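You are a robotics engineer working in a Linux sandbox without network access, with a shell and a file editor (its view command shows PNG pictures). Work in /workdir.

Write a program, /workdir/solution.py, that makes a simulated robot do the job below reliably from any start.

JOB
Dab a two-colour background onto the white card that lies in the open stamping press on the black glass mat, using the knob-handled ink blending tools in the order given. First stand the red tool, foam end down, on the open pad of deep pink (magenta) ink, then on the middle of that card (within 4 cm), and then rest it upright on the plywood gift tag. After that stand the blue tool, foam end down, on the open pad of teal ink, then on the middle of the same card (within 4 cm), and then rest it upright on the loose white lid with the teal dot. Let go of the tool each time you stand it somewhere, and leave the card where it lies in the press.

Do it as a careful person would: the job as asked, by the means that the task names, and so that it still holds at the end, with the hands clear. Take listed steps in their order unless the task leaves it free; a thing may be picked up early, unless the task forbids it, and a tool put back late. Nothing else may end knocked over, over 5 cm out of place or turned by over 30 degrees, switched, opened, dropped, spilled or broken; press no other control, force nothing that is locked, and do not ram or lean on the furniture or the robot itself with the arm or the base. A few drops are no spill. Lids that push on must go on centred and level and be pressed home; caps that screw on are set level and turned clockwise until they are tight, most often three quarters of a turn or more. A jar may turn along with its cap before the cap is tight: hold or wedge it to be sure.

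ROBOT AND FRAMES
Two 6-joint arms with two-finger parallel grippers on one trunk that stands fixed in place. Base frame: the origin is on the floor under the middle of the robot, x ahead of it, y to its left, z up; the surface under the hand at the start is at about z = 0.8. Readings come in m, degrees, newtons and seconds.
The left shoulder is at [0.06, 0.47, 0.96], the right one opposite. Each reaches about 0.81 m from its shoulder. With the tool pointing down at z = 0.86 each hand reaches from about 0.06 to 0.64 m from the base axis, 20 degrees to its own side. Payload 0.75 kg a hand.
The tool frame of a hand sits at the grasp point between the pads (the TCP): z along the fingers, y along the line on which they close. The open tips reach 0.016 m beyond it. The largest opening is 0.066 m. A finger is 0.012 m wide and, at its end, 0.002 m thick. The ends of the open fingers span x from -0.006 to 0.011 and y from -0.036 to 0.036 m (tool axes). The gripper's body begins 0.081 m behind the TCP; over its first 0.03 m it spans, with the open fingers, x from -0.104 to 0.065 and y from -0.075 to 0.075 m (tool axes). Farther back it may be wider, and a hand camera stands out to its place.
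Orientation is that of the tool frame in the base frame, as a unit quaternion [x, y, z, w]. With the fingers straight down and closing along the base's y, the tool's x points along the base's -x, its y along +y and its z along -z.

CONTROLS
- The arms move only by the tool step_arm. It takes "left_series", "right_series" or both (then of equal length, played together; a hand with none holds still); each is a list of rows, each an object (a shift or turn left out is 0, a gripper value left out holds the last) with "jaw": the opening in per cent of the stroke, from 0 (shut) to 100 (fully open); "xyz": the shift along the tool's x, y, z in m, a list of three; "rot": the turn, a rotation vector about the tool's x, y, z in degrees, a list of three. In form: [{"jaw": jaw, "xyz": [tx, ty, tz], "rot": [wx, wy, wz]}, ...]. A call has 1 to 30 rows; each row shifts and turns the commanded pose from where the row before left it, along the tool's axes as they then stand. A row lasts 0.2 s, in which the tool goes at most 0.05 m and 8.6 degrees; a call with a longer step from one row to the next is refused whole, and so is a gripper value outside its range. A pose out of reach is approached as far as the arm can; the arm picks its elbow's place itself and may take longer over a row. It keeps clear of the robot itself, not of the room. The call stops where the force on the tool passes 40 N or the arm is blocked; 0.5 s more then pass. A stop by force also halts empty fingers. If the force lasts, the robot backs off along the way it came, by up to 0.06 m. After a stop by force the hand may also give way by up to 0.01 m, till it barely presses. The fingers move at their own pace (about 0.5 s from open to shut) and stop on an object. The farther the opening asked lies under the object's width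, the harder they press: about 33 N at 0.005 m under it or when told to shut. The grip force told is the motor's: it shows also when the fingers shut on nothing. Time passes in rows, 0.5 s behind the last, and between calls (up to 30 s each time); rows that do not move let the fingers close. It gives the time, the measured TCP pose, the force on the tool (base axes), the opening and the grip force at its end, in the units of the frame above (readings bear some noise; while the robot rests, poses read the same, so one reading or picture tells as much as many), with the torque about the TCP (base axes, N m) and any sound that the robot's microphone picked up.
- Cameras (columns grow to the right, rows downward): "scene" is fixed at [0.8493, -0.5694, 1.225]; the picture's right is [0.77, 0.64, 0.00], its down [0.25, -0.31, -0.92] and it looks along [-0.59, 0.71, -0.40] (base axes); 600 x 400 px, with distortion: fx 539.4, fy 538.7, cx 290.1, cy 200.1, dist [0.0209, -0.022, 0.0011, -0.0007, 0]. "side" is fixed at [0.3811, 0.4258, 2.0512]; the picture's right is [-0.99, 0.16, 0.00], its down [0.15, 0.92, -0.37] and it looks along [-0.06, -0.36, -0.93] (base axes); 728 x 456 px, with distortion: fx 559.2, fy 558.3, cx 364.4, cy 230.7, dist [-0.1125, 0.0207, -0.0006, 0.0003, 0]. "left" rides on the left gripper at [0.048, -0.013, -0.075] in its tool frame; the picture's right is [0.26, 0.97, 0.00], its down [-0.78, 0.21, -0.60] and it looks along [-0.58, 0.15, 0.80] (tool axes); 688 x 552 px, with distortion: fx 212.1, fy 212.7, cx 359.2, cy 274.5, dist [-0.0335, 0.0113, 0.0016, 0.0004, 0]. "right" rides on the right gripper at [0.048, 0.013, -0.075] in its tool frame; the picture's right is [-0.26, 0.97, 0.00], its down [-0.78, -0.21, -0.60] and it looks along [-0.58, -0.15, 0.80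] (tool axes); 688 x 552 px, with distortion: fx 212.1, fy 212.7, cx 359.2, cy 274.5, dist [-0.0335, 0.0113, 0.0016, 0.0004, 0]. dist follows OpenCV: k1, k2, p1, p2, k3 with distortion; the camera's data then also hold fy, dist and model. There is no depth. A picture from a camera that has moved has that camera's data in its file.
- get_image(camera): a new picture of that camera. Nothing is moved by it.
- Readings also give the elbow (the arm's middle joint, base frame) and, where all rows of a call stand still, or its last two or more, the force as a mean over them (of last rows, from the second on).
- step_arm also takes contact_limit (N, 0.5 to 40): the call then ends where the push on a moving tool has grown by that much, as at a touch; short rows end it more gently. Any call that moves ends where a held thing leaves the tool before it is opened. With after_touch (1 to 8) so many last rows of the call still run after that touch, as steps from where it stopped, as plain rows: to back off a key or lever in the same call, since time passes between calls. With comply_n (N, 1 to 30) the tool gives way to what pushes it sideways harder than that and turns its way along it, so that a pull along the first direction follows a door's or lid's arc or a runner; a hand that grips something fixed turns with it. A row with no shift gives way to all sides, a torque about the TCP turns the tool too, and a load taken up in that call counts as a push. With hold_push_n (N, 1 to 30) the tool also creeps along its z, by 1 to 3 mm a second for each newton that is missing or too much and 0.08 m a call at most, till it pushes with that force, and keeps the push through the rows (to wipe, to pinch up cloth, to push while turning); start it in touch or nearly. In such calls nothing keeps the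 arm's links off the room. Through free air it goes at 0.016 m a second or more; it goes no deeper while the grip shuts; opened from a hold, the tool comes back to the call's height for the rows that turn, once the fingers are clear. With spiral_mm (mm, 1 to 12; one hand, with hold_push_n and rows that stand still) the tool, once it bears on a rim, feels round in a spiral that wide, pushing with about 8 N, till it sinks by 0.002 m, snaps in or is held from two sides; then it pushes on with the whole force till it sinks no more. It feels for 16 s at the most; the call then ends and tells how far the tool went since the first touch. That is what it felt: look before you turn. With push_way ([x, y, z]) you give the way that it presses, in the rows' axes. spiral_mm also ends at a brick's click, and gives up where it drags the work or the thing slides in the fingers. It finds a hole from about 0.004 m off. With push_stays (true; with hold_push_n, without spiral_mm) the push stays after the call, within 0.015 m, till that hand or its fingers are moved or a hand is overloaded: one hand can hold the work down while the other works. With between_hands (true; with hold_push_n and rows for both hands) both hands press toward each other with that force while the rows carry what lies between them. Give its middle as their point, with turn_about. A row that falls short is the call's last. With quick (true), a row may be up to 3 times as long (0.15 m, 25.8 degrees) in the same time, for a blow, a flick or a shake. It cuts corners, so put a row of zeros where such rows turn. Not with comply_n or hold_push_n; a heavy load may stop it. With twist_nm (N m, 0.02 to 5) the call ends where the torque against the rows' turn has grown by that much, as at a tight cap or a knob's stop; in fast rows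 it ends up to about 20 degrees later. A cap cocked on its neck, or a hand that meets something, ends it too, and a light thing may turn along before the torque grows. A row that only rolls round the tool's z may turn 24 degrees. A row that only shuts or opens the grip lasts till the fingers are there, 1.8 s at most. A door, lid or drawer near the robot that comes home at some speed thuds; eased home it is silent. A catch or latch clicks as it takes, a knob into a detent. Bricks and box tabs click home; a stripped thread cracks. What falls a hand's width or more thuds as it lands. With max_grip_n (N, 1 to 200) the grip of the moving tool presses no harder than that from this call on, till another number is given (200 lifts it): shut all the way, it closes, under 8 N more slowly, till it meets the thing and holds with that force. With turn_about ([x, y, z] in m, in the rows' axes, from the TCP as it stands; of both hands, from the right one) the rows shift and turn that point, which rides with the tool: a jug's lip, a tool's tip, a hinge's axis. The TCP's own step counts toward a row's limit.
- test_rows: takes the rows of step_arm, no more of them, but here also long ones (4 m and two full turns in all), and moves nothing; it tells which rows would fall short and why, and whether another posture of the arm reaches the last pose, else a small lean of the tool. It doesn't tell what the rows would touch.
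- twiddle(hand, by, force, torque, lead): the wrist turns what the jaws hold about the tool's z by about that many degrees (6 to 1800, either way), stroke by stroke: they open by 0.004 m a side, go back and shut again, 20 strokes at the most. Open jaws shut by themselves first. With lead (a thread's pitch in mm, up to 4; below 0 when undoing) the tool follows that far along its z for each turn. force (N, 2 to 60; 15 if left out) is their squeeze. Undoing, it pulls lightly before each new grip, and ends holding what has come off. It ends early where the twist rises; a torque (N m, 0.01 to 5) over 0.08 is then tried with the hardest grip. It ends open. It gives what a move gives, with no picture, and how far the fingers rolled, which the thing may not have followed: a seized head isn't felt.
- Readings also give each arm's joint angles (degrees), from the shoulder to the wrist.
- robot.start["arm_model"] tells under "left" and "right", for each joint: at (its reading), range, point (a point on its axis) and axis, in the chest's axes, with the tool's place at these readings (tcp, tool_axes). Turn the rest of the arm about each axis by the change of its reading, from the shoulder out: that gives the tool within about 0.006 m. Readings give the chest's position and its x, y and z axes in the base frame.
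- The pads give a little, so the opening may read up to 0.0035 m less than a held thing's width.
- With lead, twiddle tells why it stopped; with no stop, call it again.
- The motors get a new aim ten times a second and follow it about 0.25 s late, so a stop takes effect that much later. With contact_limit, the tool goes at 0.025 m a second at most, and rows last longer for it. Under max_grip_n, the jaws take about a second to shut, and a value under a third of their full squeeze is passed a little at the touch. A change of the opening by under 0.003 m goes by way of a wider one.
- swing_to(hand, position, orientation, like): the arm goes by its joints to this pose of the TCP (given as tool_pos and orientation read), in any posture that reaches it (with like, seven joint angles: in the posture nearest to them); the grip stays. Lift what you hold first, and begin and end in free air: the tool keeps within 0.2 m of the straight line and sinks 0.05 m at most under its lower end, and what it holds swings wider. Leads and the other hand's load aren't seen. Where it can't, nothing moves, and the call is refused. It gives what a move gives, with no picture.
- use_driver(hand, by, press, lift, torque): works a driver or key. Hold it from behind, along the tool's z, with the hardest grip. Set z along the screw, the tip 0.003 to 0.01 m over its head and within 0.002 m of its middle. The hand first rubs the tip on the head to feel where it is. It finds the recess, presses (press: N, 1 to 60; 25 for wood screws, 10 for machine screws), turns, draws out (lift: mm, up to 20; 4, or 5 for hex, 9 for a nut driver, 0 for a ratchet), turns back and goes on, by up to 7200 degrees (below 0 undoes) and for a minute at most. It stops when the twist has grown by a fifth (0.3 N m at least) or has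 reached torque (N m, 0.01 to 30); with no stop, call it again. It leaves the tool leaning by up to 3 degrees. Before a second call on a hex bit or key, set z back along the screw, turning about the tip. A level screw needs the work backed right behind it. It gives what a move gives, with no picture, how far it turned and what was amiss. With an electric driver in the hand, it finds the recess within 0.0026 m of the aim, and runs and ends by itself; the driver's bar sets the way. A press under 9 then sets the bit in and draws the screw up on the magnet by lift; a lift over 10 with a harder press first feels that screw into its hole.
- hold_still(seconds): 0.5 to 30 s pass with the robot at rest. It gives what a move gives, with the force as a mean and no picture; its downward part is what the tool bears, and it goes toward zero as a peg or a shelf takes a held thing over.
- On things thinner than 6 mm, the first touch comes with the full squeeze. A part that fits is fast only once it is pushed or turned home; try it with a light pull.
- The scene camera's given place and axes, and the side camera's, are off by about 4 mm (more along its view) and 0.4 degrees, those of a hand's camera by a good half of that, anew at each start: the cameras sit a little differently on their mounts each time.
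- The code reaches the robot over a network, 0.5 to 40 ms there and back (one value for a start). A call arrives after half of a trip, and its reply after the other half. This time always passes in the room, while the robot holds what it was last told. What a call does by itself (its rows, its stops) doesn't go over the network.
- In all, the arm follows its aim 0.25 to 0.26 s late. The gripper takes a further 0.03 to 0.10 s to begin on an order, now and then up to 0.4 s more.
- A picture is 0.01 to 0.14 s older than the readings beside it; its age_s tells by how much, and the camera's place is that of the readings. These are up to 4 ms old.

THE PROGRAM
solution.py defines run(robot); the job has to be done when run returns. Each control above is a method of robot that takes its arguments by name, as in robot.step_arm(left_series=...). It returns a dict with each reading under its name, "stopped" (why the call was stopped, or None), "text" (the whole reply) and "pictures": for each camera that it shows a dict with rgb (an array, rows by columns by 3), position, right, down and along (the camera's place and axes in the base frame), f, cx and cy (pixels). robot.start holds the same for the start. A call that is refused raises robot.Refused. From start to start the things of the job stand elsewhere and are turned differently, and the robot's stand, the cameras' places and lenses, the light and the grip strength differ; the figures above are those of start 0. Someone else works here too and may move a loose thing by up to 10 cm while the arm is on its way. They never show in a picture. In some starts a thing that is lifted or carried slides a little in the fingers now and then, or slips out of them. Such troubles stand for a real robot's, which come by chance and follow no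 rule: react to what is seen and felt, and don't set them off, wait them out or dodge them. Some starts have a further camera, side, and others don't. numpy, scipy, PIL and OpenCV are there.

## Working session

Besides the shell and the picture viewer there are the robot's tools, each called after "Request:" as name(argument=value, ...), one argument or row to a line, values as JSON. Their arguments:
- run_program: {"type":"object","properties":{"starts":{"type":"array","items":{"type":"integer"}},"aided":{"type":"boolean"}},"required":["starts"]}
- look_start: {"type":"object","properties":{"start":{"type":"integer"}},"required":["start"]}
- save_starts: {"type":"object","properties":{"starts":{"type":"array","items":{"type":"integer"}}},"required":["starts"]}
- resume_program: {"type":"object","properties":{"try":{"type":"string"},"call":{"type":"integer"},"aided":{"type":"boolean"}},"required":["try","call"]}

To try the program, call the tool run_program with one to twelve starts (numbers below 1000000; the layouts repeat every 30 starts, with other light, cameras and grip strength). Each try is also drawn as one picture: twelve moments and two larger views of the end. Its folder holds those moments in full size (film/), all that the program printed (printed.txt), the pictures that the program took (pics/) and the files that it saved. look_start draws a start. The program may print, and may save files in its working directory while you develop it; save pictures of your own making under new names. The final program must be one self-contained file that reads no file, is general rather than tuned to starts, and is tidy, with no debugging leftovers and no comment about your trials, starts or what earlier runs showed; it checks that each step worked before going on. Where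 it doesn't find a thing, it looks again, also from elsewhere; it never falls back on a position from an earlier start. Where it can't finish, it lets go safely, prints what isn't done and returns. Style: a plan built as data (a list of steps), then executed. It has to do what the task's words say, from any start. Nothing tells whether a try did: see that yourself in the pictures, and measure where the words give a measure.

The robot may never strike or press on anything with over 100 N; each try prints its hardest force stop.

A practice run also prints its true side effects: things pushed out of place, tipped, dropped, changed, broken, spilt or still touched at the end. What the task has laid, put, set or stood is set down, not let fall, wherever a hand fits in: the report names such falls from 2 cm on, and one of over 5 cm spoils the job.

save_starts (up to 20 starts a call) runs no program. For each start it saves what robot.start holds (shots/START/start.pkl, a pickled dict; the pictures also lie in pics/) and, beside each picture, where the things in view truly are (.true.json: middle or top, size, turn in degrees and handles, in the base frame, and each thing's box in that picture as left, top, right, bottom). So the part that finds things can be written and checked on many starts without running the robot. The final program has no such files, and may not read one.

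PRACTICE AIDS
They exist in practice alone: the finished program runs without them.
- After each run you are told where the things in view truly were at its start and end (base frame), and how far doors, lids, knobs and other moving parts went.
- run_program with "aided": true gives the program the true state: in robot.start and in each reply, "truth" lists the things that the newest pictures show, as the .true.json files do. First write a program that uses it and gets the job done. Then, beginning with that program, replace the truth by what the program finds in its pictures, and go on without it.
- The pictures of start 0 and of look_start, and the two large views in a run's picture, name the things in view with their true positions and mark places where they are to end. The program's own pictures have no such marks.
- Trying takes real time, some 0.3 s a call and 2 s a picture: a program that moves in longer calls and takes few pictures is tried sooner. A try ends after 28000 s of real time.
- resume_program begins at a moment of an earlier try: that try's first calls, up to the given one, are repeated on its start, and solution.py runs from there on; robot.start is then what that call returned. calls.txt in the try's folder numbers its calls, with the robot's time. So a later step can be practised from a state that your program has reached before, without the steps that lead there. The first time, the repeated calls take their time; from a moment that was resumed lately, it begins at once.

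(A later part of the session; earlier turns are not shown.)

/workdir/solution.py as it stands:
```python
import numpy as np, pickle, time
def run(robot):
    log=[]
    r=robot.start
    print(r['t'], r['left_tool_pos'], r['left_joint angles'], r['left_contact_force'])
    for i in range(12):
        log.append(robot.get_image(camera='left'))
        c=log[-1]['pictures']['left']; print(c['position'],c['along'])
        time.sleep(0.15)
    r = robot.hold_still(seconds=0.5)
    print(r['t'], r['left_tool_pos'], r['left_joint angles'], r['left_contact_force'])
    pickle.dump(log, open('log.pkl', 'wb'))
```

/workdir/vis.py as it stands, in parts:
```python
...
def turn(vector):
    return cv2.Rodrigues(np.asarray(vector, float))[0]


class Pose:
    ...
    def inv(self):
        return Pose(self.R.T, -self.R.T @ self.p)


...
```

View /workdir/v/a.png

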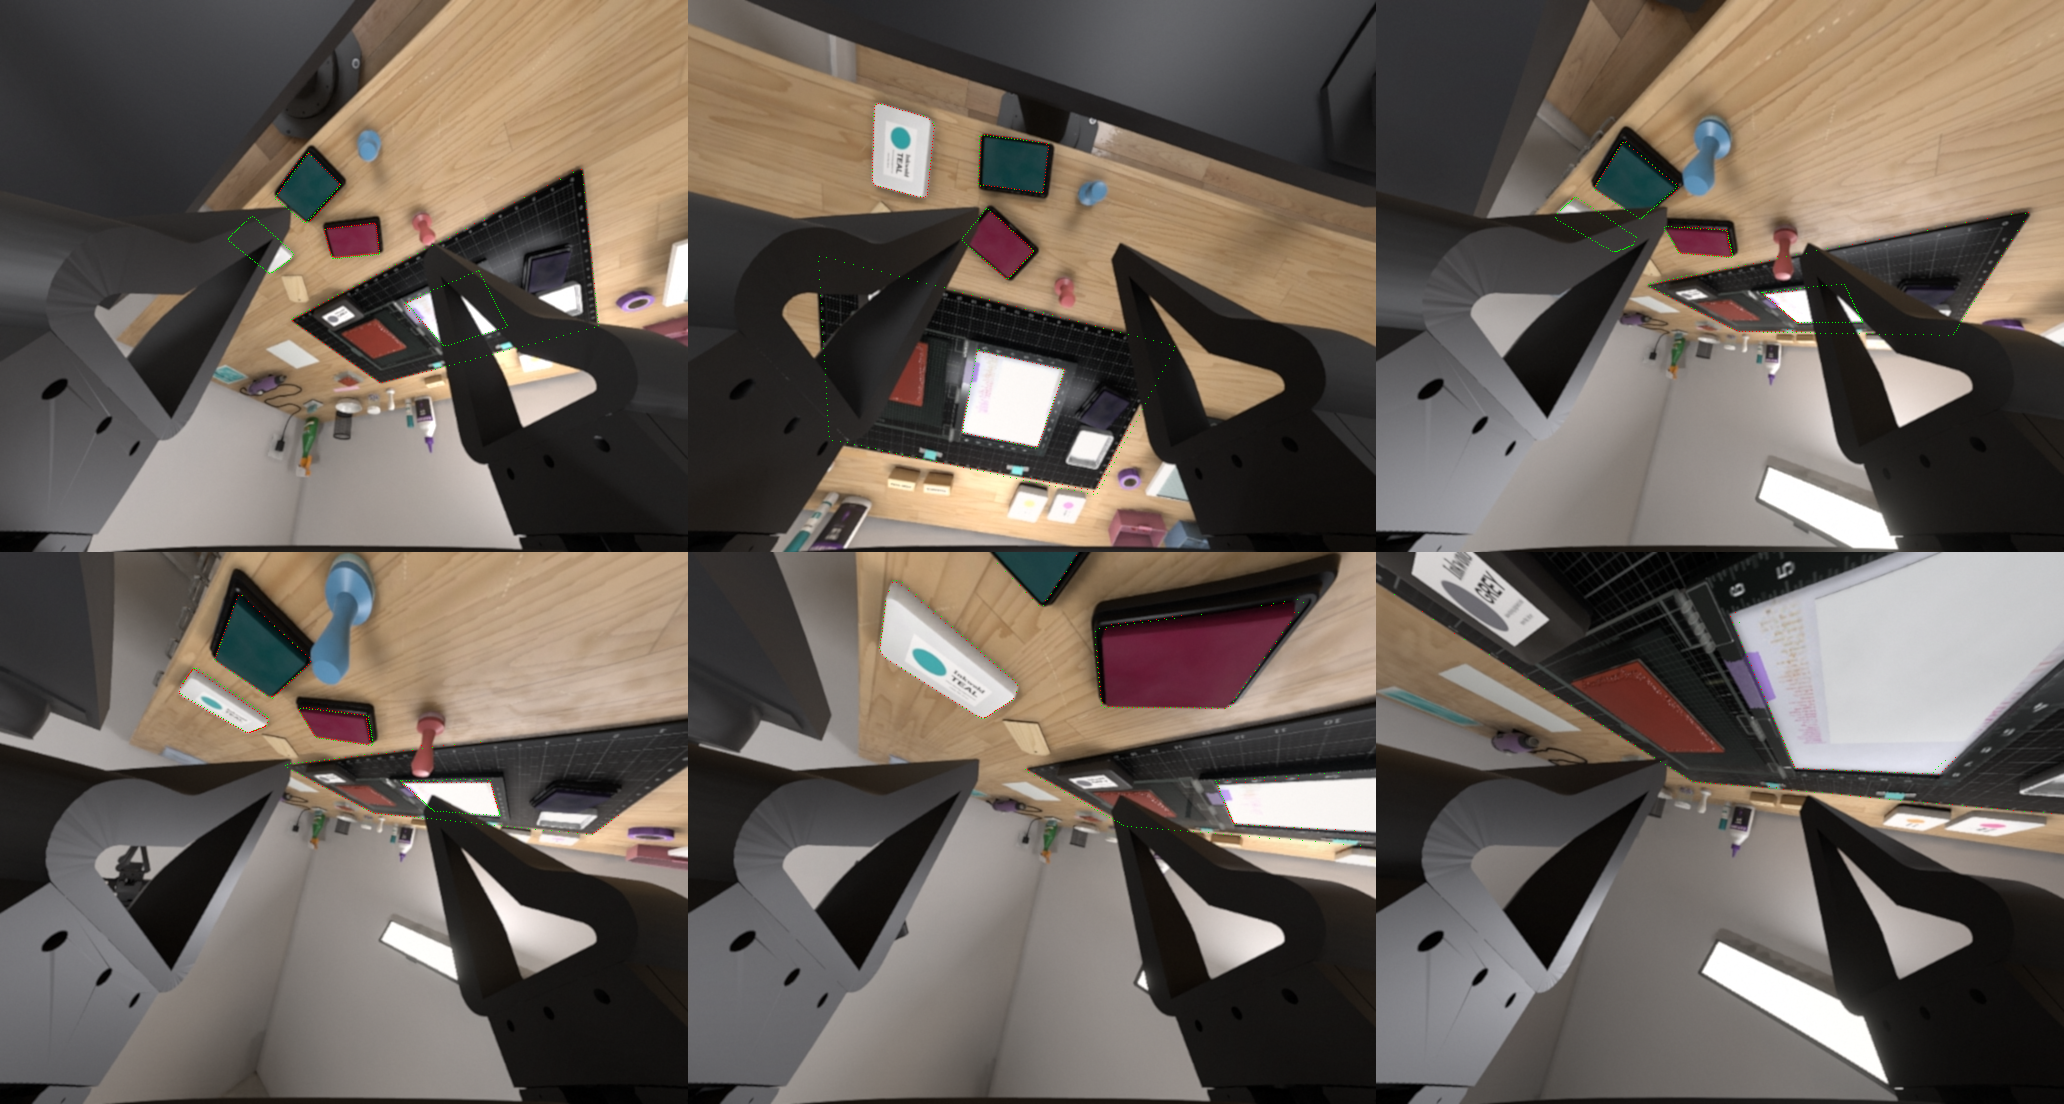

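```bash
cd /workdir
cat > mot.py <<'E'
def heading_frame(heading, pitch):
    return turn([0, 0, heading]) @ turn([0, np.pi - pitch, 0])

def log_turn(R):
    return Rot.from_matrix(R).as_rotvec()

class Arm:
    def __init__(self, robot, name):
        self.robot, self.name = robot, name
        model = robot.start["arm_model"][name]
        points = np.array(model["point"])
        self.shoulder = points[1] + robot.start["chest position"]
        self.upper, self.fore, self.hand = (np.linalg.norm(a - b) for a, b in
                                            ((points[3], points[1]), (points[5], points[3]), (model["tcp"], points[5])))
        self.note(robot.start)
        self.aim = self.read
    def note(self, reply):
        self.reply = reply
        self.read = Pose(Rot.from_quat(reply[self.name + "_orientation"]).as_matrix(), reply[self.name + "_tool_pos"])
        self.width = reply[self.name + "_width"]
    def bearing(self, p):
        return np.arctan2(p[1] - self.shoulder[1], p[0] - self.shoulder[0])
    def joints(self, pose):
        wrist = pose.p - self.hand * pose.R[:, 2] - self.shoulder
        far = min(np.linalg.norm(wrist), self.upper + self.fore - 1e-6)
        waist = np.arctan2(wrist[1], wrist[0])
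        rise = np.arctan2(wrist[2], np.hypot(*wrist[:2]))
        lift = rise + np.arccos((self.upper ** 2 + far ** 2 - self.fore ** 2) / (2 * self.upper * far))
        slope = rise - np.arccos((self.fore ** 2 + far ** 2 - self.upper ** 2) / (2 * self.fore * far))
        local = (turn([0, 0, waist]) @ turn([0, -slope, 0])).T @ pose.R
        bend = np.arccos(np.clip(local[0, 2], -1, 1))
        roll = np.arctan2(local[1, 2], -local[2, 2])
        spin = np.arctan2(local[0, 1], -local[0, 0])
        return np.degrees([waist, lift, lift - slope, roll, bend, spin])
    def go(self, goal, jaw=None, step=0.02):
        a = self.aim; w = log_turn(a.R.T @ goal.R)
        at = lambda s: Pose(a.R @ turn(w * s), a.p + (goal.p - a.p) * s)
        S = np.linspace(0, 1, 41); J = np.array([self.joints(at(s)) for s in S])
        cost = np.maximum((abs(np.diff(J, axis=0)) / [5, 4, 5, 12, 6, 12]).clip(0,1.5).max(1), max(np.linalg.norm(goal.p - a.p) / step, np.degrees(np.linalg.norm(w)) / 5, 1e-6) / 40)
        total = np.r_[0, np.cumsum(cost)]; n = int(np.ceil(total[-1]))
        poses = [a] + [at(s) for s in np.interp(np.linspace(0, total[-1], n + 1)[1:], total, S)]
        rows = []
        for p, q in zip(poses, poses[1:]):
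            d = p.inv() @ q
            rows.append(dict(xyz=d.p.tolist(), rot=np.degrees(log_turn(d.R)).tolist()))
            if jaw is not None: rows[-1]['jaw'] = jaw
        for k in range(0, len(rows), 30):
            self.note(self.robot.step_arm(**{self.name + '_series': rows[k:k + 30]}))
        self.aim = goal
        r = self.reply; h = self.name
        print('go t', r['t'], 'err', np.round((self.read.p - goal.p) * 1000, 1), 'F', r[h + '_contact_force'], r[h + '_joint angles'], np.round(self.joints(self.read)), r['stopped'], 'w', self.width)
E
cat > body.py <<'E'
import pickle
def run(robot):
    log=[]
    L,R=Arm(robot,'left'),Arm(robot,'right')
    truth=robot.start['truth']
    T={t['name']:np.array(t['centre']) for t in truth}
    blue,red=sorted([np.array(t['centre']) for t in truth if t['name']=='ink blending tool'],key=lambda p:p[0])
    def snap(tag,c='left'):
        r=robot.get_image(camera=c); r['tag']=tag; r['reading']=L.reply; log.append(r)
    def at(p,z,pitch,back=0,dh=0):
        F=heading_frame(L.bearing(p)+np.radians(dh),np.radians(pitch))
        return Pose(F,np.r_[p[:2],z]-back*F[:,2])
    R.go(Pose(heading_frame(0,0),[.25,-.5,1.1]),step=.04)
    L.go(Pose(heading_frame(0,np.radians(-10)),[.42,.06,1.08])); snap('survey1')
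    L.go(Pose(heading_frame(-.3,np.radians(15)),[.45,.02,1.12])); snap('survey2')
    L.go(at(blue,.865,20,.12)); snap('blue')
    for b in (.06,.03): L.go(at(blue,.865,20,b)); snap('blue')
    L.go(at(blue,.865,45,.06,25)); snap('blue')
    L.go(at(blue,.875,55,.035,25)); snap('blue')
    L.go(at(blue,.95,45,.06,25))
    L.go(at(red,.95,20,.06)); 
    for b in (.06,.03): L.go(at(red,.865,20,b)); snap('red')
    L.go(at(red,.87,40,.035,-10)); snap('red')
    L.go(at(red,.95,20,.06)); 
    for n,pitch in (('pink ink pad',30),('teal ink pad',30),('teal ink pad lid',35),('plywood gift tag',55),('card panel',45)):
        L.go(at(T[n],.96,pitch,0.0)); snap(n)
        L.go(at(T[n],.90,pitch,0.0)); snap(n)
        L.go(at(T[n],.96,pitch,0.0))
    L.go(at(T['card panel'],1.0,35,0.05)); snap('card')
    L.go(L.aim,jaw=30); L.go(L.aim,jaw=30); snap('card')
    L.go(L.aim,jaw=0); L.go(L.aim,jaw=0); snap('card')
    snap('side','side'); snap('scene','scene')
    pickle.dump(dict(start=robot.start,log=log),open('log.pkl','wb'))
E
cat vis.py mot.py body.py > solution.py
```

```text
(no output)
```

Request:
run_program(
  starts=[0,4,7],
  aided=true,
)

```text
start 0: the program ran to its end; ended at 61 s after 59 calls; force stops 0; side effects: none; picture: runs/007_start0/film.png
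truly, at the start (base frame, m): ink blending tool middle [0.433, 0.147, 0.835], turned 112.0 degrees; pink ink pad middle [0.392, 0.031, 0.809], turned -28.0 degrees; card panel middle [0.667, 0.134, 0.81], its own corners [[0.596, 0.187, 0.81], [0.598, 0.078, 0.81], [0.739, 0.081, 0.81], [0.737, 0.19, 0.81]], 100% lying open; plywood gift tag middle [0.422, -0.164, 0.801], turned 147.0 degrees; ink blending tool middle [0.284, 0.142, 0.835], turned 135.0 degrees; teal ink pad middle [0.277, 0.029, 0.809], turned -172.0 degrees; teal ink pad lid middle [0.3, -0.13, 0.806], turned -90.0 degrees; grey ink pad lid middle [0.529, -0.122, 0.82], turned 2.0 degrees; grey ink pad middle [0.529, -0.122, 0.814], turned 2.0 degrees; lilac ink pad middle [0.659, 0.296, 0.814], turned -105.0 degrees; masking tape strip middle [0.642, 0.026, 0.813], turned -90.0 degrees; background stamp middle [0.67, -0.113, 0.817], turned -89.0 degrees; stamping press lid middle [0.699, -0.096, 0.812], turned to 181.0 degrees (shut 0.0, open 181.0); foam pad middle [0.699, -0.105, 0.807], its own corners [[0.586, -0.027, 0.807], [0.594, -0.193, 0.806], [0.812, -0.182, 0.807], [0.804, -0.017, 0.807]], 100% lying open; stamping press middle [0.698, 0.11, 0.812], turned -90.0 degrees; scrap paper sheet middle [0.698, 0.112, 0.809], its own corners [[0.589, 0.194, 0.809], [0.59, 0.029, 0.809], [0.807, 0.03, 0.809], [0.806, 0.196, 0.809]], 100% lying open
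truly, at the end (base frame, m): ink blending tool middle [0.433, 0.147, 0.835], turned 112.0 degrees; pink ink pad middle [0.392, 0.031, 0.809], turned -28.0 degrees; card panel middle [0.667, 0.134, 0.81], its own corners [[0.596, 0.187, 0.81], [0.598, 0.078, 0.81], [0.739, 0.081, 0.81], [0.737, 0.19, 0.81]], 100% lying open; plywood gift tag middle [0.422, -0.164, 0.801], turned 147.0 degrees; ink blending tool middle [0.284, 0.142, 0.835], turned 135.0 degrees; teal ink pad middle [0.277, 0.029, 0.809], turned -172.0 degrees; teal ink pad lid middle [0.3, -0.13, 0.806], turned -90.0 degrees; lilac ink pad middle [0.659, 0.296, 0.814], turned -105.0 degrees; stamping press middle [0.698, 0.11, 0.812], turned -90.0 degrees; scrap paper sheet middle [0.698, 0.112, 0.809], its own corners [[0.589, 0.194, 0.809], [0.59, 0.029, 0.809], [0.807, 0.03, 0.809], [0.806, 0.196, 0.809]], 100% lying open; lilac ink pad lid middle [0.778, 0.305, 0.811], turned -91.0 degrees; masking tape strip middle [0.642, 0.026, 0.813], turned -90.0 degrees; glass craft mat middle [0.708, 0.056, 0.802], turned -90.0 degrees; embossing folder leaf middle [0.75, 0.549, 0.852], turned to -0.0 degrees (shut 0.0, open 112.0); embosser platform middle [0.75, 0.549, 0.846], slid to 0.0 (shut 0.0, open 0.252); bar magnet middle [0.897, 0.17, 0.807], turned -86.0 degrees
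truly, parts that move: stamping press lid turns from 0 (shut) to 181 (open) degrees: 181 at the start, 181 to 181 on the way, 181 at the end; embossing folder leaf turns from 0 (shut) to 112 (open) degrees: -0 at the start, -0 to -0 on the way, -0 at the end; embosser platform slides from 0 (shut) to 252 (open) mm: 0 at the start, 0 to 0 on the way, 0 at the end
 11.0, 0.0, 104.6, 6.9, 48.1, 12.6] [-53.  68.  93.  -7.  48. -13.] None w 0.0659
go t 36.9 err [-67.   42.6   0.5] F [7.8, -14.5, -0.7] [67.0, 3.3, 0.0, 108.0, 6.8, 48.6, 16.6] [-67.  75.  97.  -7.  49. -17.] None w 0.0659
go t 38.0 err [-84.6  44.2  18.6] F [1.2, -1.2, 6.6] [69.5, 4.6, 0.0, 115.6, 6.9, 37.7, 17.7] [-70.  74. 104.  -7.  38. -18.] None w 0.0659
go t 39.1 err [-72.1  47.   -4.2] F [-0.3, -0.5, -8.9] [67.5, 2.9, 0.0, 109.3, 6.7, 48.3, 16.7] [-67.  76.  98.  -7.  48. -17.] None w 0.0659
go t 41.8 err [-37.3  56.2  -9.6] F [-8.8, 17.4, -3.6] [67.7, 29.0, 0.0, 73.6, 6.9, 50.8, 13.8] [-68.  50.  62.  -7.  51. -14.] None w 0.0659
go t 42.9 err [-49.8  54.6  -1. ] F [1.4, -3.0, 5.5] [69.1, 31.3, 0.0, 80.1, 7.2, 41.5, 14.1] [-69.  47.  69.  -7.  42. -14.] None w 0.0659
go t 44.0 err [-36.4  56.5 -33.1] F [-0.6, 1.7, -8.0] [67.6, 31.5, 0.0, 73.3, 7.1, 51.0, 13.6] [-68.  47.  62.  -7.  51. -14.] None w 0.0659
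go t 46.1 err [-39.3  83.4 -44.2] F [-5.1, 7.4, 4.0] [60.1, 35.2, 0.0, 76.3, -3.3, 25.0, 21.2] [-60.  44.  65.   3.  25. -21.] None w 0.0659
go t 47.2 err [-51.2  84.8 -37.2] F [2.5, -3.2, 6.3] [61.3, 38.5, 0.0, 81.9, -9.6, 15.6, 28.6] [-61.  40.  71.  10.  16. -29.] None w 0.0659
go t 48.4 err [-40.4  86.5 -73.6] F [-1.5, -0.8, -8.9] [60.0, 37.6, 0.0, 77.0, -3.7, 24.1, 21.6] [-60.  41.  66.   4.  24. -22.] None w 0.0659
go t 52.9 err [-124.2  131.1  -98.3] F [-9.2, 3.1, -3.7] [23.1, 25.4, 0.0, 98.4, -0.4, 28.6, 9.4] [-23.  53.  87.   0.  29.  -9.] None w 0.0659
go t 54.0 err [-133.8  133.   -79.2] F [1.9, -0.4, 12.3] [23.4, 28.3, 0.0, 103.8, -1.5, 18.7, 10.9] [-23.  50.  93.   1.  19. -11.] None w 0.0659
go t 55.1 err [-126.   132.7 -110.8] F [-1.4, -0.6, -8.6] [23.0, 26.7, 0.0, 98.5, -0.3, 28.4, 9.2] [-23.  52.  87.   0.  28.  -9.] None w 0.0659
go t 57.1 err [ -99.4  123.9 -106.6] F [-1.4, -0.6, -9.3] [21.6, 24.0, 0.0, 82.3, 2.2, 57.2, 6.3] [-22.  55.  71.  -2.  57.  -6.] None w 0.0659
go t 58.2 err [-100.   124.7 -105.9] F [-1.4, -0.8, -9.2] [21.6, 24.0, 0.0, 82.1, 2.1, 57.5, 6.3] [-22.  55.  71.  -2.  58.  -6.] None w 0.0199
go t 58.9 err [ -99.6  124.4 -105.5] F [-0.3, 0.2, -7.9] [21.6, 24.0, 0.0, 82.0, 2.1, 57.6, 6.3] [-22.  55.  71.  -2.  57.  -6.] None w 0.0199
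go t 59.9 err [ -99.   124.3 -104. ] F [-2.3, 1.7, -6.8] [21.6, 23.9, 0.0, 81.9, 2.1, 57.7, 6.3] [-22.  55.  71.  -2.  58.  -6.] None w 0.0
go t 60.6 err [ -98.8  124.2 -103.6] F [-1.2, 0.4, -7.2] [21.6, 23.9, 0.0, 81.8, 2.1, 57.7, 6.3] [-22.  55.  70.  -2.  58.  -6.] None w 0.0

start 4: the program ran to its end; ended at 62 s after 59 calls; force stops 0; side effects: dauber tipped; picture: runs/007_start4/film.png
truly, at the start (base frame, m): ink blending tool middle [0.455, 0.194, 0.835], turned 94.0 degrees; pink ink pad middle [0.441, 0.099, 0.809], turned -5.0 degrees; card panel middle [0.667, 0.184, 0.81], its own corners [[0.596, 0.237, 0.81], [0.598, 0.128, 0.81], [0.739, 0.131, 0.81], [0.737, 0.24, 0.81]], 100% lying open; plywood gift tag middle [0.447, -0.058, 0.801], turned -92.0 degrees; ink blending tool middle [0.33, 0.258, 0.835], turned 28.0 degrees; teal ink pad middle [0.276, 0.055, 0.809], turned 70.0 degrees; teal ink pad lid middle [0.3, -0.08, 0.806], turned -90.0 degrees; grey ink pad lid middle [0.529, -0.072, 0.82], turned 2.0 degrees; grey ink pad middle [0.529, -0.072, 0.814], turned 2.0 degrees; lilac ink pad middle [0.659, 0.346, 0.814], turned -105.0 degrees; stamping press middle [0.698, 0.16, 0.812], turned -90.0 degrees; scrap paper sheet middle [0.698, 0.162, 0.809], its own corners [[0.589, 0.244, 0.809], [0.59, 0.079, 0.809], [0.807, 0.08, 0.809], [0.806, 0.246, 0.809]], 100% lying open; masking tape strip middle [0.642, 0.076, 0.813], turned -90.0 degrees
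truly, at the end (base frame, m): ink blending tool middle [0.339, 0.379, 0.814], turned -77.0 degrees; pink ink pad middle [0.394, 0.122, 0.809], turned -1.0 degrees; card panel middle [0.667, 0.184, 0.81], its own corners [[0.596, 0.237, 0.81], [0.598, 0.128, 0.81], [0.739, 0.131, 0.81], [0.737, 0.24, 0.81]], 100% lying open; plywood gift tag middle [0.447, -0.058, 0.801], turned -92.0 degrees; ink blending tool middle [0.33, 0.258, 0.835], turned 28.0 degrees; teal ink pad middle [0.276, 0.055, 0.809], turned 70.0 degrees; teal ink pad lid middle [0.3, -0.08, 0.806], turned -90.0 degrees; lilac ink pad middle [0.659, 0.346, 0.814], turned -105.0 degrees; stamping press middle [0.698, 0.16, 0.812], turned -90.0 degrees; scrap paper sheet middle [0.698, 0.162, 0.809], its own corners [[0.589, 0.244, 0.809], [0.59, 0.079, 0.809], [0.807, 0.08, 0.809], [0.806, 0.246, 0.809]], 100% lying open; lilac ink pad lid middle [0.778, 0.355, 0.811], turned -91.0 degrees; masking tape strip middle [0.642, 0.076, 0.813], turned -90.0 degrees; glass craft mat middle [0.708, 0.106, 0.802], turned -90.0 degrees; embossing folder leaf middle [0.75, 0.599, 0.852], turned to -0.0 degrees (shut 0.0, open 112.0); embosser platform middle [0.75, 0.599, 0.846], slid to 0.0 (shut 0.0, open 0.252); cleaning cloth middle [0.405, -0.674, 0.803], its own corners [[0.296, -0.577, 0.803], [0.305, -0.772, 0.803], [0.502, -0.764, 0.806], [0.493, -0.57, 0.803]], 100% lying open
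truly, parts that move: stamping press lid turns from 0 (shut) to 181 (open) degrees: 181 at the start, 181 to 181 on the way, 181 at the end; embossing folder leaf turns from 0 (shut) to 112 (open) degrees: -0 at the start, -0 to -0 on the way, -0 at the end; embosser platform slides from 0 (shut) to 252 (open) mm: 0 at the start, 0 to 0 on the way, 0 at the end
.3] [43.8, 4.3, 0.0, 113.3, 6.4, 49.5, 13.2] [-44.  74. 102.  -6.  50. -13.] None w 0.066
go t 39.2 err [-79.8  50.   10.8] F [0.2, 0.4, -8.9] [66.4, -2.8, 0.0, 112.9, 7.8, 51.7, 18.3] [-66.  82. 102.  -8.  52. -18.] None w 0.066
go t 40.4 err [-97.2  45.7  30.9] F [0.8, -2.5, 6.9] [69.5, -1.2, 0.0, 120.0, 7.9, 40.4, 19.9] [-70.  80. 109.  -8.  40. -20.] None w 0.066
go t 41.6 err [-81.3  47.8   9.1] F [-2.0, 0.5, -9.4] [66.7, -2.4, 0.0, 112.9, 8.0, 51.4, 18.4] [-67.  81. 102.  -8.  51. -18.] None w 0.066
go t 43.5 err [-50.8  60.6   1.7] F [-6.7, 16.4, -3.2] [66.4, 18.4, 0.0, 88.0, 8.5, 48.6, 14.9] [-66.  60.  77.  -9.  49. -15.] None w 0.066
go t 44.7 err [-66.3  55.5  10.1] F [2.6, -4.2, 6.6] [68.6, 21.4, 0.0, 94.1, 8.6, 38.6, 15.4] [-69.  57.  83.  -9.  39. -16.] None w 0.066
go t 45.9 err [-53.3  58.3 -20.1] F [-1.2, 2.4, -9.5] [66.8, 20.9, 0.0, 87.9, 8.6, 48.1, 15.1] [-67.  58.  77.  -9.  48. -15.] None w 0.066
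go t 48.0 err [-67.6  91.  -40.4] F [3.8, -5.4, 5.2] [54.6, 18.9, 0.0, 101.9, -6.4, 18.6, 26.4] [-55.  60.  91.   6.  19. -27.] None w 0.066
go t 49.2 err [-83.4  91.6 -33.3] F [1.3, -3.6, 5.0] [56.6, 23.2, 0.0, 107.4, -23.4, 9.1, 45.2] [-57.  56.  96.  24.   9. -45.] None w 0.066
go t 50.4 err [-70.9  96.5 -62.5] F [-2.5, 1.2, -9.2] [54.7, 20.5, 0.0, 103.2, -8.0, 17.9, 28.0] [-55.  58.  92.   8.  18. -28.] None w 0.066
go t 54.3 err [-148.9  139.1  -88.9] F [-14.9, 5.4, 0.1] [17.8, 18.3, 0.0, 107.5, -0.4, 28.3, 8.7] [-18.  61.  96.   1.  28.  -9.] None w 0.066
go t 55.5 err [-159.2  141.1  -73.4] F [2.1, 0.7, 19.2] [18.2, 21.8, 0.0, 113.2, -1.9, 17.7, 10.6] [-18.  57. 102.   2.  18. -11.] None w 0.066
go t 56.7 err [-151.9  141.8 -107.9] F [-3.6, -0.2, -9.7] [17.7, 20.5, 0.0, 107.7, -0.4, 27.9, 8.5] [-18.  58.  96.   1.  28.  -9.] None w 0.066
go t 58.2 err [-121.7  133.8 -102.5] F [-2.1, -0.5, -10.0] [16.4, 17.5, 0.0, 91.2, 1.5, 57.2, 6.2] [-16.  61.  80.  -2.  57.  -6.] None w 0.066
go t 59.2 err [-121.2  133.8  -99.7] F [-2.9, 0.8, -7.9] [16.4, 17.5, 0.0, 90.6, 1.5, 57.8, 6.2] [-16.  61.  80.  -1.  58.  -6.] None w 0.0201
go t 59.9 err [-121.   133.8  -99.3] F [-1.8, 0.3, -7.5] [16.4, 17.5, 0.0, 90.6, 1.5, 57.8, 6.2] [-16.  61.  79.  -1.  58.  -6.] None w 0.0201
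go t 60.9 err [-121.2  133.8  -98.4] F [-5.4, -0.1, -7.9] [16.3, 17.4, 0.0, 90.4, 1.7, 58.1, 6.0] [-16.  61.  79.  -2.  58.  -6.] None w 0.0
go t 61.6 err [-121.   133.8  -98. ] F [-3.0, -0.5, -7.6] [16.3, 17.4, 0.0, 90.4, 1.7, 58.1, 6.0] [-16.  61.  79.  -2.  58.  -6.] None w 0.0

start 7: the program ran to its end; ended at 60 s after 59 calls; force stops 0; side effects: dauber tipped; picture: runs/007_start7/film.png
truly, at the start (base frame, m): ink blending tool middle [0.469, 0.143, 0.835], turned -92.0 degrees; pink ink pad middle [0.474, 0.038, 0.809], turned -169.0 degrees; card panel middle [0.717, 0.184, 0.81], its own corners [[0.646, 0.237, 0.81], [0.648, 0.128, 0.81], [0.789, 0.131, 0.81], [0.787, 0.24, 0.81]], 100% lying open; plywood gift tag middle [0.469, -0.11, 0.801], turned -162.0 degrees; ink blending tool middle [0.317, 0.183, 0.835], turned -33.0 degrees; teal ink pad middle [0.344, 0.036, 0.809], turned 178.0 degrees; teal ink pad lid middle [0.35, -0.08, 0.806], turned -90.0 degrees; grey ink pad lid middle [0.579, -0.072, 0.82], turned 2.0 degrees; grey ink pad middle [0.579, -0.072, 0.814], turned 2.0 degrees
truly, at the end (base frame, m): ink blending tool middle [0.497, 0.194, 0.814], turned -21.0 degrees; pink ink pad middle [0.474, 0.038, 0.809], turned -169.0 degrees; card panel middle [0.717, 0.184, 0.81], its own corners [[0.646, 0.237, 0.81], [0.648, 0.128, 0.81], [0.789, 0.131, 0.81], [0.787, 0.24, 0.81]], 100% lying open; plywood gift tag middle [0.469, -0.11, 0.801], turned -162.0 degrees; ink blending tool middle [0.317, 0.183, 0.835], turned -33.0 degrees; teal ink pad middle [0.344, 0.036, 0.809], turned 178.0 degrees; teal ink pad lid middle [0.35, -0.08, 0.806], turned -90.0 degrees; lilac ink pad middle [0.709,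 0.346, 0.814], turned -105.0 degrees; stamping press middle [0.748, 0.16, 0.812], turned -90.0 degrees; scrap paper sheet middle [0.748, 0.162, 0.809], its own corners [[0.639, 0.244, 0.809], [0.64, 0.079, 0.809], [0.857, 0.08, 0.809], [0.856, 0.246, 0.809]], 100% lying open; masking tape strip middle [0.692, 0.076, 0.813], turned -90.0 degrees; lilac ink pad lid middle [0.828, 0.355, 0.811], turned -91.0 degrees; glass craft mat middle [0.758, 0.106, 0.802], turned -90.0 degrees; embossing folder leaf middle [0.8, 0.599, 0.852], turned to -0.0 degrees (shut 0.0, open 112.0); embosser platform middle [0.8, 0.599, 0.846], slid to 0.0 (shut 0.0, open 0.252); cleaning cloth middle [0.455, -0.674, 0.803], its own corners [[0.346, -0.577, 0.803], [0.355, -0.772, 0.803], [0.552, -0.764, 0.806], [0.543, -0.57, 0.803]], 100% lying open
truly, parts that move: stamping press lid turns from 0 (shut) to 181 (open) degrees: 181 at the start, 181 to 181 on the way, 181 at the end; embossing folder leaf turns from 0 (shut) to 112 (open) degrees: -0 at the start, -0 to -0 on the way, -0 at the end; embosser platform slides from 0 (shut) to 252 (open) mm: 0 at the start, 0 to 0 on the way, 0 at the end
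8.5, 16.2, 0.0, 99.3, 5.4, 50.7, 16.5] [-49.  63.  88.  -5.  51. -17.] None w 0.066
go t 37.0 err [-102.8   40.8   -3.4] F [8.1, -12.5, -0.9] [63.3, 5.8, 0.0, 105.1, 5.5, 50.9, 21.7] [-63.  73.  94.  -5.  51. -22.] None w 0.066
go t 38.2 err [-121.1   41.    13.6] F [2.3, -2.6, 6.0] [65.9, 7.2, 0.0, 112.6, 5.3, 40.4, 23.6] [-66.  72. 101.  -5.  40. -24.] None w 0.066
go t 39.4 err [-106.9   44.1   -9.1] F [-0.9, 0.4, -9.1] [63.7, 5.8, 0.0, 106.0, 5.2, 50.8, 22.1] [-64.  73.  95.  -5.  51. -22.] None w 0.066
go t 41.1 err [-78.2  52.2  -9.2] F [-7.0, 16.2, -0.9] [65.5, 22.4, 0.0, 83.6, 5.2, 49.5, 19.9] [-66.  56.  72.  -5.  49. -20.] None w 0.066
go t 42.3 err [-94.9  47.3   1.1] F [1.6, -3.5, 6.5] [67.6, 25.0, 0.0, 89.9, 5.2, 39.6, 20.8] [-68.  54.  79.  -5.  40. -21.] None w 0.066
go t 43.4 err [-79.7  50.7 -28.4] F [-1.2, 1.8, -8.5] [65.7, 24.6, 0.0, 83.5, 5.3, 49.2, 19.6] [-66.  54.  72.  -5.  49. -20.] None w 0.066
go t 45.4 err [-81.7  77.2 -39.9] F [1.8, -4.0, 5.6] [58.4, 28.4, 0.0, 86.5, -11.0, 23.8, 32.4] [-58.  50.  75.  11.  24. -33.] None w 0.066
go t 46.5 err [-97.4  77.9 -36.7] F [2.2, -4.3, 5.3] [60.1, 32.4, 0.0, 92.0, -23.0, 15.1, 46.2] [-60.  46.  81.  23.  15. -46.] None w 0.066
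go t 47.7 err [-84.2  81.5 -70.1] F [-2.4, 2.4, -7.6] [58.4, 30.9, 0.0, 87.4, -11.6, 23.1, 32.9] [-58.  48.  76.  11.  23. -33.] None w 0.066
go t 52.2 err [-174.   129.6  -96.7] F [-15.6, 5.7, 1.1] [18.7, 23.0, 0.0, 101.7, -4.1, 29.0, 13.8] [-19.  56.  90.   4.  29. -14.] None w 0.066
go t 53.4 err [-184.5  132.1  -80.4] F [2.4, 0.0, 17.1] [19.0, 26.3, 0.0, 107.2, -7.1, 18.9, 17.2] [-19.  52.  96.   7.  19. -17.] None w 0.066
go t 54.6 err [-178.4  132.2 -114. ] F [-3.5, -0.1, -7.9] [18.6, 24.8, 0.0, 102.0, -4.0, 28.8, 13.5] [-19.  54.  91.   4.  29. -13.] None w 0.066
go t 56.5 err [-149.9  124.1 -110.8] F [-1.9, 0.2, -9.0] [17.3, 22.1, 0.0, 85.8, 0.2, 57.5, 9.0] [-17.  57.  75.  -0.  58.  -9.] None w 0.066
go t 57.5 err [-149.5  124.1 -108.1] F [-1.1, 0.0, -6.7] [17.3, 22.1, 0.0, 85.3, 0.2, 58.2, 9.0] [-17.  57.  74.  -0.  58.  -9.] None w 0.0198
go t 58.2 err [-149.4  124.  -107.8] F [-0.6, 0.5, -7.0] [17.3, 22.1, 0.0, 85.3, 0.2, 58.2, 9.0] [-17.  57.  74.  -0.  58.  -9.] None w 0.0198
go t 59.4 err [-149.   124.  -107.5] F [1.9, -1.5, -4.7] [17.3, 22.0, 0.0, 85.2, 0.2, 58.2, 9.0] [-17.  57.  74.  -0.  58.  -9.] None w 0.0
go t 60.1 err [-148.9  124.  -107.2] F [2.9, -1.7, -4.0] [17.3, 22.0, 0.0, 85.2, 0.2, 58.2, 9.0] [-17.  57.  74.  -0.  58.  -9.] None w 0.0
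```

```bash
cd /workdir; head -22 runs/007_start0/printed.txt | cut -c1-170
```

```text
go t 4.4 err [ 0.7 -0.9 -6.4] F [4.1, 1.3, -6.8] [-10.1, -30.4, 0.0, 111.9, 0.8, 99.5, -10.2] [-10. 109. 101.   1.  99. -10.] None w 0.0659
go t 7.9 err [ -5.2  50.7 -14.5] F [1.7, 0.7, 1.2] [43.6, 47.4, 0.0, 13.8, 5.6, 124.3, 46.5] [-44.  30.   0.  -6. 125. -47.] None w 0.0659
go t 8.8 err [-28.2  80.5 -51.1] F [5.7, -4.7, -0.1] [44.9, 46.6, 0.0, 14.3, 2.0, 120.3, 42.7] [-45.  32.   2.  -2. 121. -43.] None w 0.0659
go t 14.1 err [-92.6  35.4  23.6] F [5.8, -10.2, 4.4] [62.4, -19.9, 0.0, 122.6, 7.5, 68.0, 20.0] [-62.  99. 111.  -8.  68. -20.] None w 0.0659
go t 15.2 err [-106.8   39.5   29.4] F [2.0, 0.2, 6.1] [64.2, -15.6, 0.0, 129.1, 8.1, 55.6, 20.0] [-64.  94. 118.  -8.  55. -20.] None w 0.0659
go t 16.2 err [-113.4   41.2   27.1] F [1.2, -0.8, 6.9] [65.0, -11.5, 0.0, 131.7, 8.6, 48.9, 19.8] [-65.  90. 120.  -9.  49. -20.] None w 0.0659
go t 18.7 err [-110.4   35.4   32.2] F [1.9, 8.8, -1.4] [92.9, -16.6, 0.0, 136.8, -34.3, 53.6, 96.7] [-93.  95. 126.  34.  54. -97.] None w 0.0659
go t 19.8 err [-113.    35.9   32.1] F [1.7, -1.7, 5.4] [97.7, -12.1, 0.0, 140.0, -49.9, 53.2, 114.7] [ -98.   91.  129.   50.   53. -115.] None w 0.0659
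go t 21.6 err [-88.7  33.3  20. ] F [-1.3, -2.4, -8.3] [87.7, -21.4, 0.0, 125.6, -28.8, 65.9, 81.2] [-88. 100. 114.  29.  66. -81.] None w 0.0659
go t 24.1 err [-97.7  73.6 -18.7] F [-10.7, 7.3, -5.0] [39.0, -3.9, 0.0, 109.0, 6.1, 68.8, 10.7] [-39.  83.  98.  -6.  69. -11.] None w 0.0659
go t 25.6 err [-117.4   73.9  -10.8] F [1.9, 0.5, 5.7] [41.2, -1.0, 0.0, 121.7, 6.9, 52.7, 10.9] [-41.  80. 110.  -7.  53. -11.] None w 0.0659
go t 26.6 err [-123.7   75.7  -12. ] F [1.6, -0.5, 7.3] [41.7, 3.0, 0.0, 123.4, 7.5, 47.0, 10.7] [-42.  76. 112.  -8.  47. -11.] None w 0.0659
go t 28.3 err [-126.8   73.9  -19.5] F [10.2, -9.7, -3.2] [41.2, -6.5, 0.0, 140.6, 17.4, 21.0, -7.5] [-41.  85. 129. -18.  21.   8.] None w 0.0659
go t 30.8 err [-97.   73.6 -19.5] F [-10.1, 6.4, -5.5] [38.8, -3.9, 0.0, 109.2, 6.3, 68.4, 10.3] [-39.  83.  98.  -6.  68. -10.] None w 0.0659
go t 32.7 err [-78.5  75.1 -20.7] F [-7.7, 12.3, -0.4] [52.7, 9.1, 0.0, 104.1, 7.0, 49.1, 12.3] [-53.  70.  93.  -7.  49. -12.] None w 0.0659
go t 33.8 err [-91.3  72.1 -14. ] F [1.9, -1.7, 5.0] [54.7, 12.5, 0.0, 110.9, 7.2, 37.7, 12.9] [-55.  66. 100.  -7.  38. -13.] None w 0.0659
go t 35.0 err [-80.5  73.9 -37.1] F [-0.2, 0.0, -8.7] [53.1, 11.0, 0.0, 104.6, 6.9, 48.1, 12.6] [-53.  68.  93.  -7.  48. -13.] None w 0.0659
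go t 36.9 err [-67.   42.6   0.5] F [7.8, -14.5, -0.7] [67.0, 3.3, 0.0, 108.0, 6.8, 48.6, 16.6] [-67.  75.  97.  -7.  49. -17.] None w 0.0659
go t 38.0 err [-84.6  44.2  18.6] F [1.2, -1.2, 6.6] [69.5, 4.6, 0.0, 115.6, 6.9, 37.7, 17.7] [-70.  74. 104.  -7.  38. -18.] None w 0.0659
go t 39.1 err [-72.1  47.   -4.2] F [-0.3, -0.5, -8.9] [67.5, 2.9, 0.0, 109.3, 6.7, 48.3, 16.7] [-67.  76.  98.  -7.  48. -17.] None w 0.0659
go t 41.8 err [-37.3  56.2  -9.6] F [-8.8, 17.4, -3.6] [67.7, 29.0, 0.0, 73.6, 6.9, 50.8, 13.8] [-68.  50.  62.  -7.  51. -14.] None w 0.0659
go t 42.9 err [-49.8  54.6  -1. ] F [1.4, -3.0, 5.5] [69.1, 31.3, 0.0, 80.1, 7.2, 41.5, 14.1] [-69.  47.  69.  -7.  42. -14.] None w 0.0659
```

```bash
cd /workdir
python3 - <<'E'
s=open('mot.py').read()
s=s.replace("        a = self.aim; w =","        assert self.joints(goal)[2] > 15, goal.p\n        a = self.aim; w =")
s=s.replace("print('go t', r['t'],","assert np.linalg.norm(self.read.p - goal.p) < 0.03\n        print('go t', r['t'],").replace("'w', self.width)","'w', self.width, file=LOG, flush=True)")
s="LOG = open('trace.txt', 'w')\n"+s
open('mot.py','w').write(s)
s=open('body.py').read()
s=s.replace("np.radians(-10)),[.42,.06,1.08]","np.radians(-10)),[.37,.11,1.04]").replace("[.45,.02,1.12]","[.42,.06,1.10]")
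s=s.replace("    snap('side','side');","""    snap('side','side'); snap('scene','scene')
    pickle.dump(dict(start=robot.start,log=log),open('log.pkl','wb'))
    def brief(r): print([l for l in r['text'].split('\\n') if not l.startswith(('left_','right','chest'))], r['stopped'], r['left_tool_pos'], r['left_joint angles'], file=LOG, flush=True)
    brief(robot.step_arm(left_series=[dict(xyz=[-.02,0,.014])]*12))
    brief(robot.step_arm(left_series=[dict(xyz=[0,0,0])]))
    g=at([.45,.15],1.0,20)
    brief(robot.swing_to(hand='left',position=g.p.tolist(),orientation=Rot.from_matrix(g.R).as_quat().tolist()))
    brief(robot.step_arm(left_series=[dict(xyz=[0,0,0])]))
    brief(robot.step_arm(left_series=[dict(xyz=(g.R.T@[0,0,.03]).tolist())]))
    brief(robot.step_arm(left_series=[dict(xyz=(g.R.T@[0,0,-.01]).tolist())]*6,contact_limit=3))
    brief(robot.step_arm(left_series=[dict(xyz=[0,0,0])]))
    brief(robot.step_arm(left_series=[dict(xyz=(g.R.T@[0,0,.03]).tolist())]))
    print(robot.test_rows(left_series=[dict(xyz=[-.3,0,.1])])['text'], file=LOG, flush=True)
    return
    snap('side','side');""")
open('body.py','w').write(s)
E
cat vis.py mot.py body.py > solution.py
```

```text
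(no output)
```

Request:
run_program(
  starts=[4,7],
  aided=true,
)

```text
start 4: the program crashed; ended at 8 s after 3 calls; force stops 0; side effects: none; picture: runs/008_start4/film.png
truly, at the start (base frame, m): ink blending tool middle [0.455, 0.194, 0.835], turned 94.0 degrees; pink ink pad middle [0.441, 0.099, 0.809], turned -5.0 degrees; card panel middle [0.667, 0.184, 0.81], its own corners [[0.596, 0.237, 0.81], [0.598, 0.128, 0.81], [0.739, 0.131, 0.81], [0.737, 0.24, 0.81]], 100% lying open; plywood gift tag middle [0.447, -0.058, 0.801], turned -92.0 degrees; ink blending tool middle [0.33, 0.258, 0.835], turned 28.0 degrees; teal ink pad middle [0.276, 0.055, 0.809], turned 70.0 degrees; teal ink pad lid middle [0.3, -0.08, 0.806], turned -90.0 degrees; grey ink pad lid middle [0.529, -0.072, 0.82], turned 2.0 degrees; grey ink pad middle [0.529, -0.072, 0.814], turned 2.0 degrees; lilac ink pad middle [0.659, 0.346, 0.814], turned -105.0 degrees; stamping press middle [0.698, 0.16, 0.812], turned -90.0 degrees; scrap paper sheet middle [0.698, 0.162, 0.809], its own corners [[0.589, 0.244, 0.809], [0.59, 0.079, 0.809], [0.807, 0.08, 0.809], [0.806, 0.246, 0.809]], 100% lying open; masking tape strip middle [0.642, 0.076, 0.813], turned -90.0 degrees
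truly, at the end (base frame, m): ink blending tool middle [0.455, 0.194, 0.835], turned 94.0 degrees; pink ink pad middle [0.441, 0.099, 0.809], turned -5.0 degrees; card panel middle [0.667, 0.184, 0.81], its own corners [[0.596, 0.237, 0.81], [0.598, 0.128, 0.81], [0.739, 0.131, 0.81], [0.737, 0.24, 0.81]], 100% lying open; plywood gift tag middle [0.447, -0.058, 0.801], turned -92.0 degrees; ink blending tool middle [0.33, 0.258, 0.835], turned 28.0 degrees; teal ink pad middle [0.276, 0.055, 0.809], turned 70.0 degrees; teal ink pad lid middle [0.3, -0.08, 0.806], turned -90.0 degrees; grey ink pad lid middle [0.529, -0.072, 0.82], turned 2.0 degrees; grey ink pad middle [0.529, -0.072, 0.814], turned 2.0 degrees; masking tape strip middle [0.642, 0.076, 0.813], turned -90.0 degrees; cleaning cloth middle [0.405, -0.674, 0.803], its own corners [[0.296, -0.577, 0.803], [0.305, -0.772, 0.803], [0.502, -0.764, 0.806], [0.493, -0.57, 0.803]], 100% lying open; scrap paper sheet middle [0.698, 0.162, 0.809], its own corners [[0.589, 0.244, 0.809], [0.59, 0.079, 0.809], [0.807, 0.08, 0.809], [0.806, 0.246, 0.809]], 100% lying open; stamping press middle [0.698, 0.16, 0.812], turned -90.0 degrees; background stamp middle [0.67, -0.063, 0.817], turned -89.0 degrees; glass craft mat middle [0.708, 0.106, 0.802], turned -90.0 degrees; stamping press lid middle [0.699, -0.046, 0.812], turned to 181.0 degrees (shut 0.0, open 181.0)
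truly, parts that move: stamping press lid turns from 0 (shut) to 181 (open) degrees: 181 at the start, 181 to 181 on the way, 181 at the end
Traceback (most recent call last):
  File "solution.py", line 192, in run
    L.go(Pose(heading_frame(-.3,np.radians(15)),[.42,.06,1.10])); snap('survey2')
    ~~~~^^^^^^^^^^^^^^^^^^^^^^^^^^^^^^^^^^^^^^^^^^^^^^^^^^^^^^^^
  File "solution.py", line 160, in go
    assert self.joints(goal)[2] > 15, goal.p
           ^^^^^^^^^^^^^^^^^^^^^^^^^
AssertionError: [0.42 0.06 1.1 ]

start 7: the program crashed; ended at 6 s after 3 calls; force stops 0; side effects: none; picture: runs/008_start7/film.png
truly, at the start (base frame, m): ink blending tool middle [0.469, 0.143, 0.835], turned -92.0 degrees; pink ink pad middle [0.474, 0.038, 0.809], turned -169.0 degrees; card panel middle [0.717, 0.184, 0.81], its own corners [[0.646, 0.237, 0.81], [0.648, 0.128, 0.81], [0.789, 0.131, 0.81], [0.787, 0.24, 0.81]], 100% lying open; plywood gift tag middle [0.469, -0.11, 0.801], turned -162.0 degrees; ink blending tool middle [0.317, 0.183, 0.835], turned -33.0 degrees; teal ink pad middle [0.344, 0.036, 0.809], turned 178.0 degrees; teal ink pad lid middle [0.35, -0.08, 0.806], turned -90.0 degrees; grey ink pad lid middle [0.579, -0.072, 0.82], turned 2.0 degrees; grey ink pad middle [0.579, -0.072, 0.814], turned 2.0 degrees
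truly, at the end (base frame, m): ink blending tool middle [0.469, 0.143, 0.835], turned -92.0 degrees; pink ink pad middle [0.474, 0.038, 0.809], turned -169.0 degrees; card panel middle [0.717, 0.184, 0.81], its own corners [[0.646, 0.237, 0.81], [0.648, 0.128, 0.81], [0.789, 0.131, 0.81], [0.787, 0.24, 0.81]], 100% lying open; plywood gift tag middle [0.469, -0.11, 0.801], turned -162.0 degrees; ink blending tool middle [0.317, 0.183, 0.835], turned -33.0 degrees; teal ink pad middle [0.344, 0.036, 0.809], turned 178.0 degrees; teal ink pad lid middle [0.35, -0.08, 0.806], turned -90.0 degrees; grey ink pad lid middle [0.579, -0.072, 0.82], turned 2.0 degrees; grey ink pad middle [0.579, -0.072, 0.814], turned 2.0 degrees; masking tape strip middle [0.692, 0.076, 0.813], turned -90.0 degrees; cleaning cloth middle [0.455, -0.674, 0.803], its own corners [[0.346, -0.577, 0.803], [0.355, -0.772, 0.803], [0.552, -0.764, 0.806], [0.543, -0.57, 0.803]], 100% lying open; scrap paper sheet middle [0.748, 0.162, 0.809], its own corners [[0.639, 0.244, 0.809], [0.64, 0.079, 0.809], [0.857, 0.08, 0.809], [0.856, 0.246, 0.809]], 100% lying open; stamping press middle [0.748, 0.16, 0.812], turned -90.0 degrees; background stamp middle [0.72, -0.063, 0.817], turned -89.0 degrees
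Traceback (most recent call last):
  File "solution.py", line 192, in run
    L.go(Pose(heading_frame(-.3,np.radians(15)),[.42,.06,1.10])); snap('survey2')
    ~~~~^^^^^^^^^^^^^^^^^^^^^^^^^^^^^^^^^^^^^^^^^^^^^^^^^^^^^^^^
  File "solution.py", line 160, in go
    assert self.joints(goal)[2] > 15, goal.p
           ^^^^^^^^^^^^^^^^^^^^^^^^^
AssertionError: [0.42 0.06 1.1 ]
```

```bash
cd /workdir; sed -i 's/\[.42,.06,1.10\]/[.40,.10,1.08]/' body.py; cat vis.py mot.py body.py > solution.py; cat > mock.py <<'E'
import pickle,json,glob,runpy,sys,os,numpy as np
from scipy.spatial.transform import Rotation as Rot
class Mock:
    class Refused(Exception): pass
    def __init__(s,n):
        s.start=pickle.load(open(f'/workdir/shots/{n}/start.pkl','rb')); T={}
        for f in glob.glob(f'/workdir/shots/{n}/pics/*.true.json'):
            for t in json.load(open(f))['things']: T[(t['name'],tuple(t['centre']))]=t
        s.start['truth']=list(T.values()); s.r=dict(s.start)
    def step_arm(s,left_series=None,right_series=None,**k):
        s.r=dict(s.r)
        for h,rows in(('left',left_series),('right',right_series)):
            p=np.array(s.r[h+'_tool_pos']);R=Rot.from_quat(s.r[h+'_orientation'])
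            for r in rows or []:
                assert np.linalg.norm(r.get('xyz',0))<=.05 and np.linalg.norm(r.get('rot',0))<=8.6
                p=p+R.apply(r.get('xyz',[0,0,0]));R=R*Rot.from_rotvec(r.get('rot',[0,0,0]),degrees=True)
            s.r[h+'_tool_pos']=p.tolist();s.r[h+'_orientation']=R.as_quat().tolist()
        return s.r
    def get_image(s,camera): return dict(pictures={})
    def swing_to(s,**k): return s.r
    def test_rows(s,**k): return s.r
os.makedirs('/tmp/mock',exist_ok=True); os.chdir('/tmp/mock')
for n in sys.argv[1:]: runpy.run_path('/workdir/solution.py')['run'](Mock(int(n))); print(n,'ok')
E
python3 mock.py 4 7 10 2>&1 | tail -5
```

```text
    ~~~~^^^^^^^^^^^^^^^^^^^^^^^^^^^^^^^^^
  File "/workdir/solution.py", line 160, in go
    assert self.joints(goal)[2] > 15, goal.p
           ^^^^^^^^^^^^^^^^^^^^^^^^^
AssertionError: [0.69070607 0.19545007 1.0409576 ]
```

```bash
cd /workdir; python3 - <<'E'
s=open('body.py').read()
s=s.replace("        return Pose(F,np.r_[p[:2],z]-back*F[:,2])","""        g=Pose(F,np.r_[p[:2],z]-back*F[:,2])
        while L.joints(g)[2]<25: g.p[:2]+=(L.shoulder-g.p)[:2]*.005
        return g""")
open('body.py','w').write(s)
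E
cat vis.py mot.py body.py > solution.py; python3 mock.py 4 7 10 2>&1 | tail -5
```

```text
4 ok
7 ok
10 ok
```

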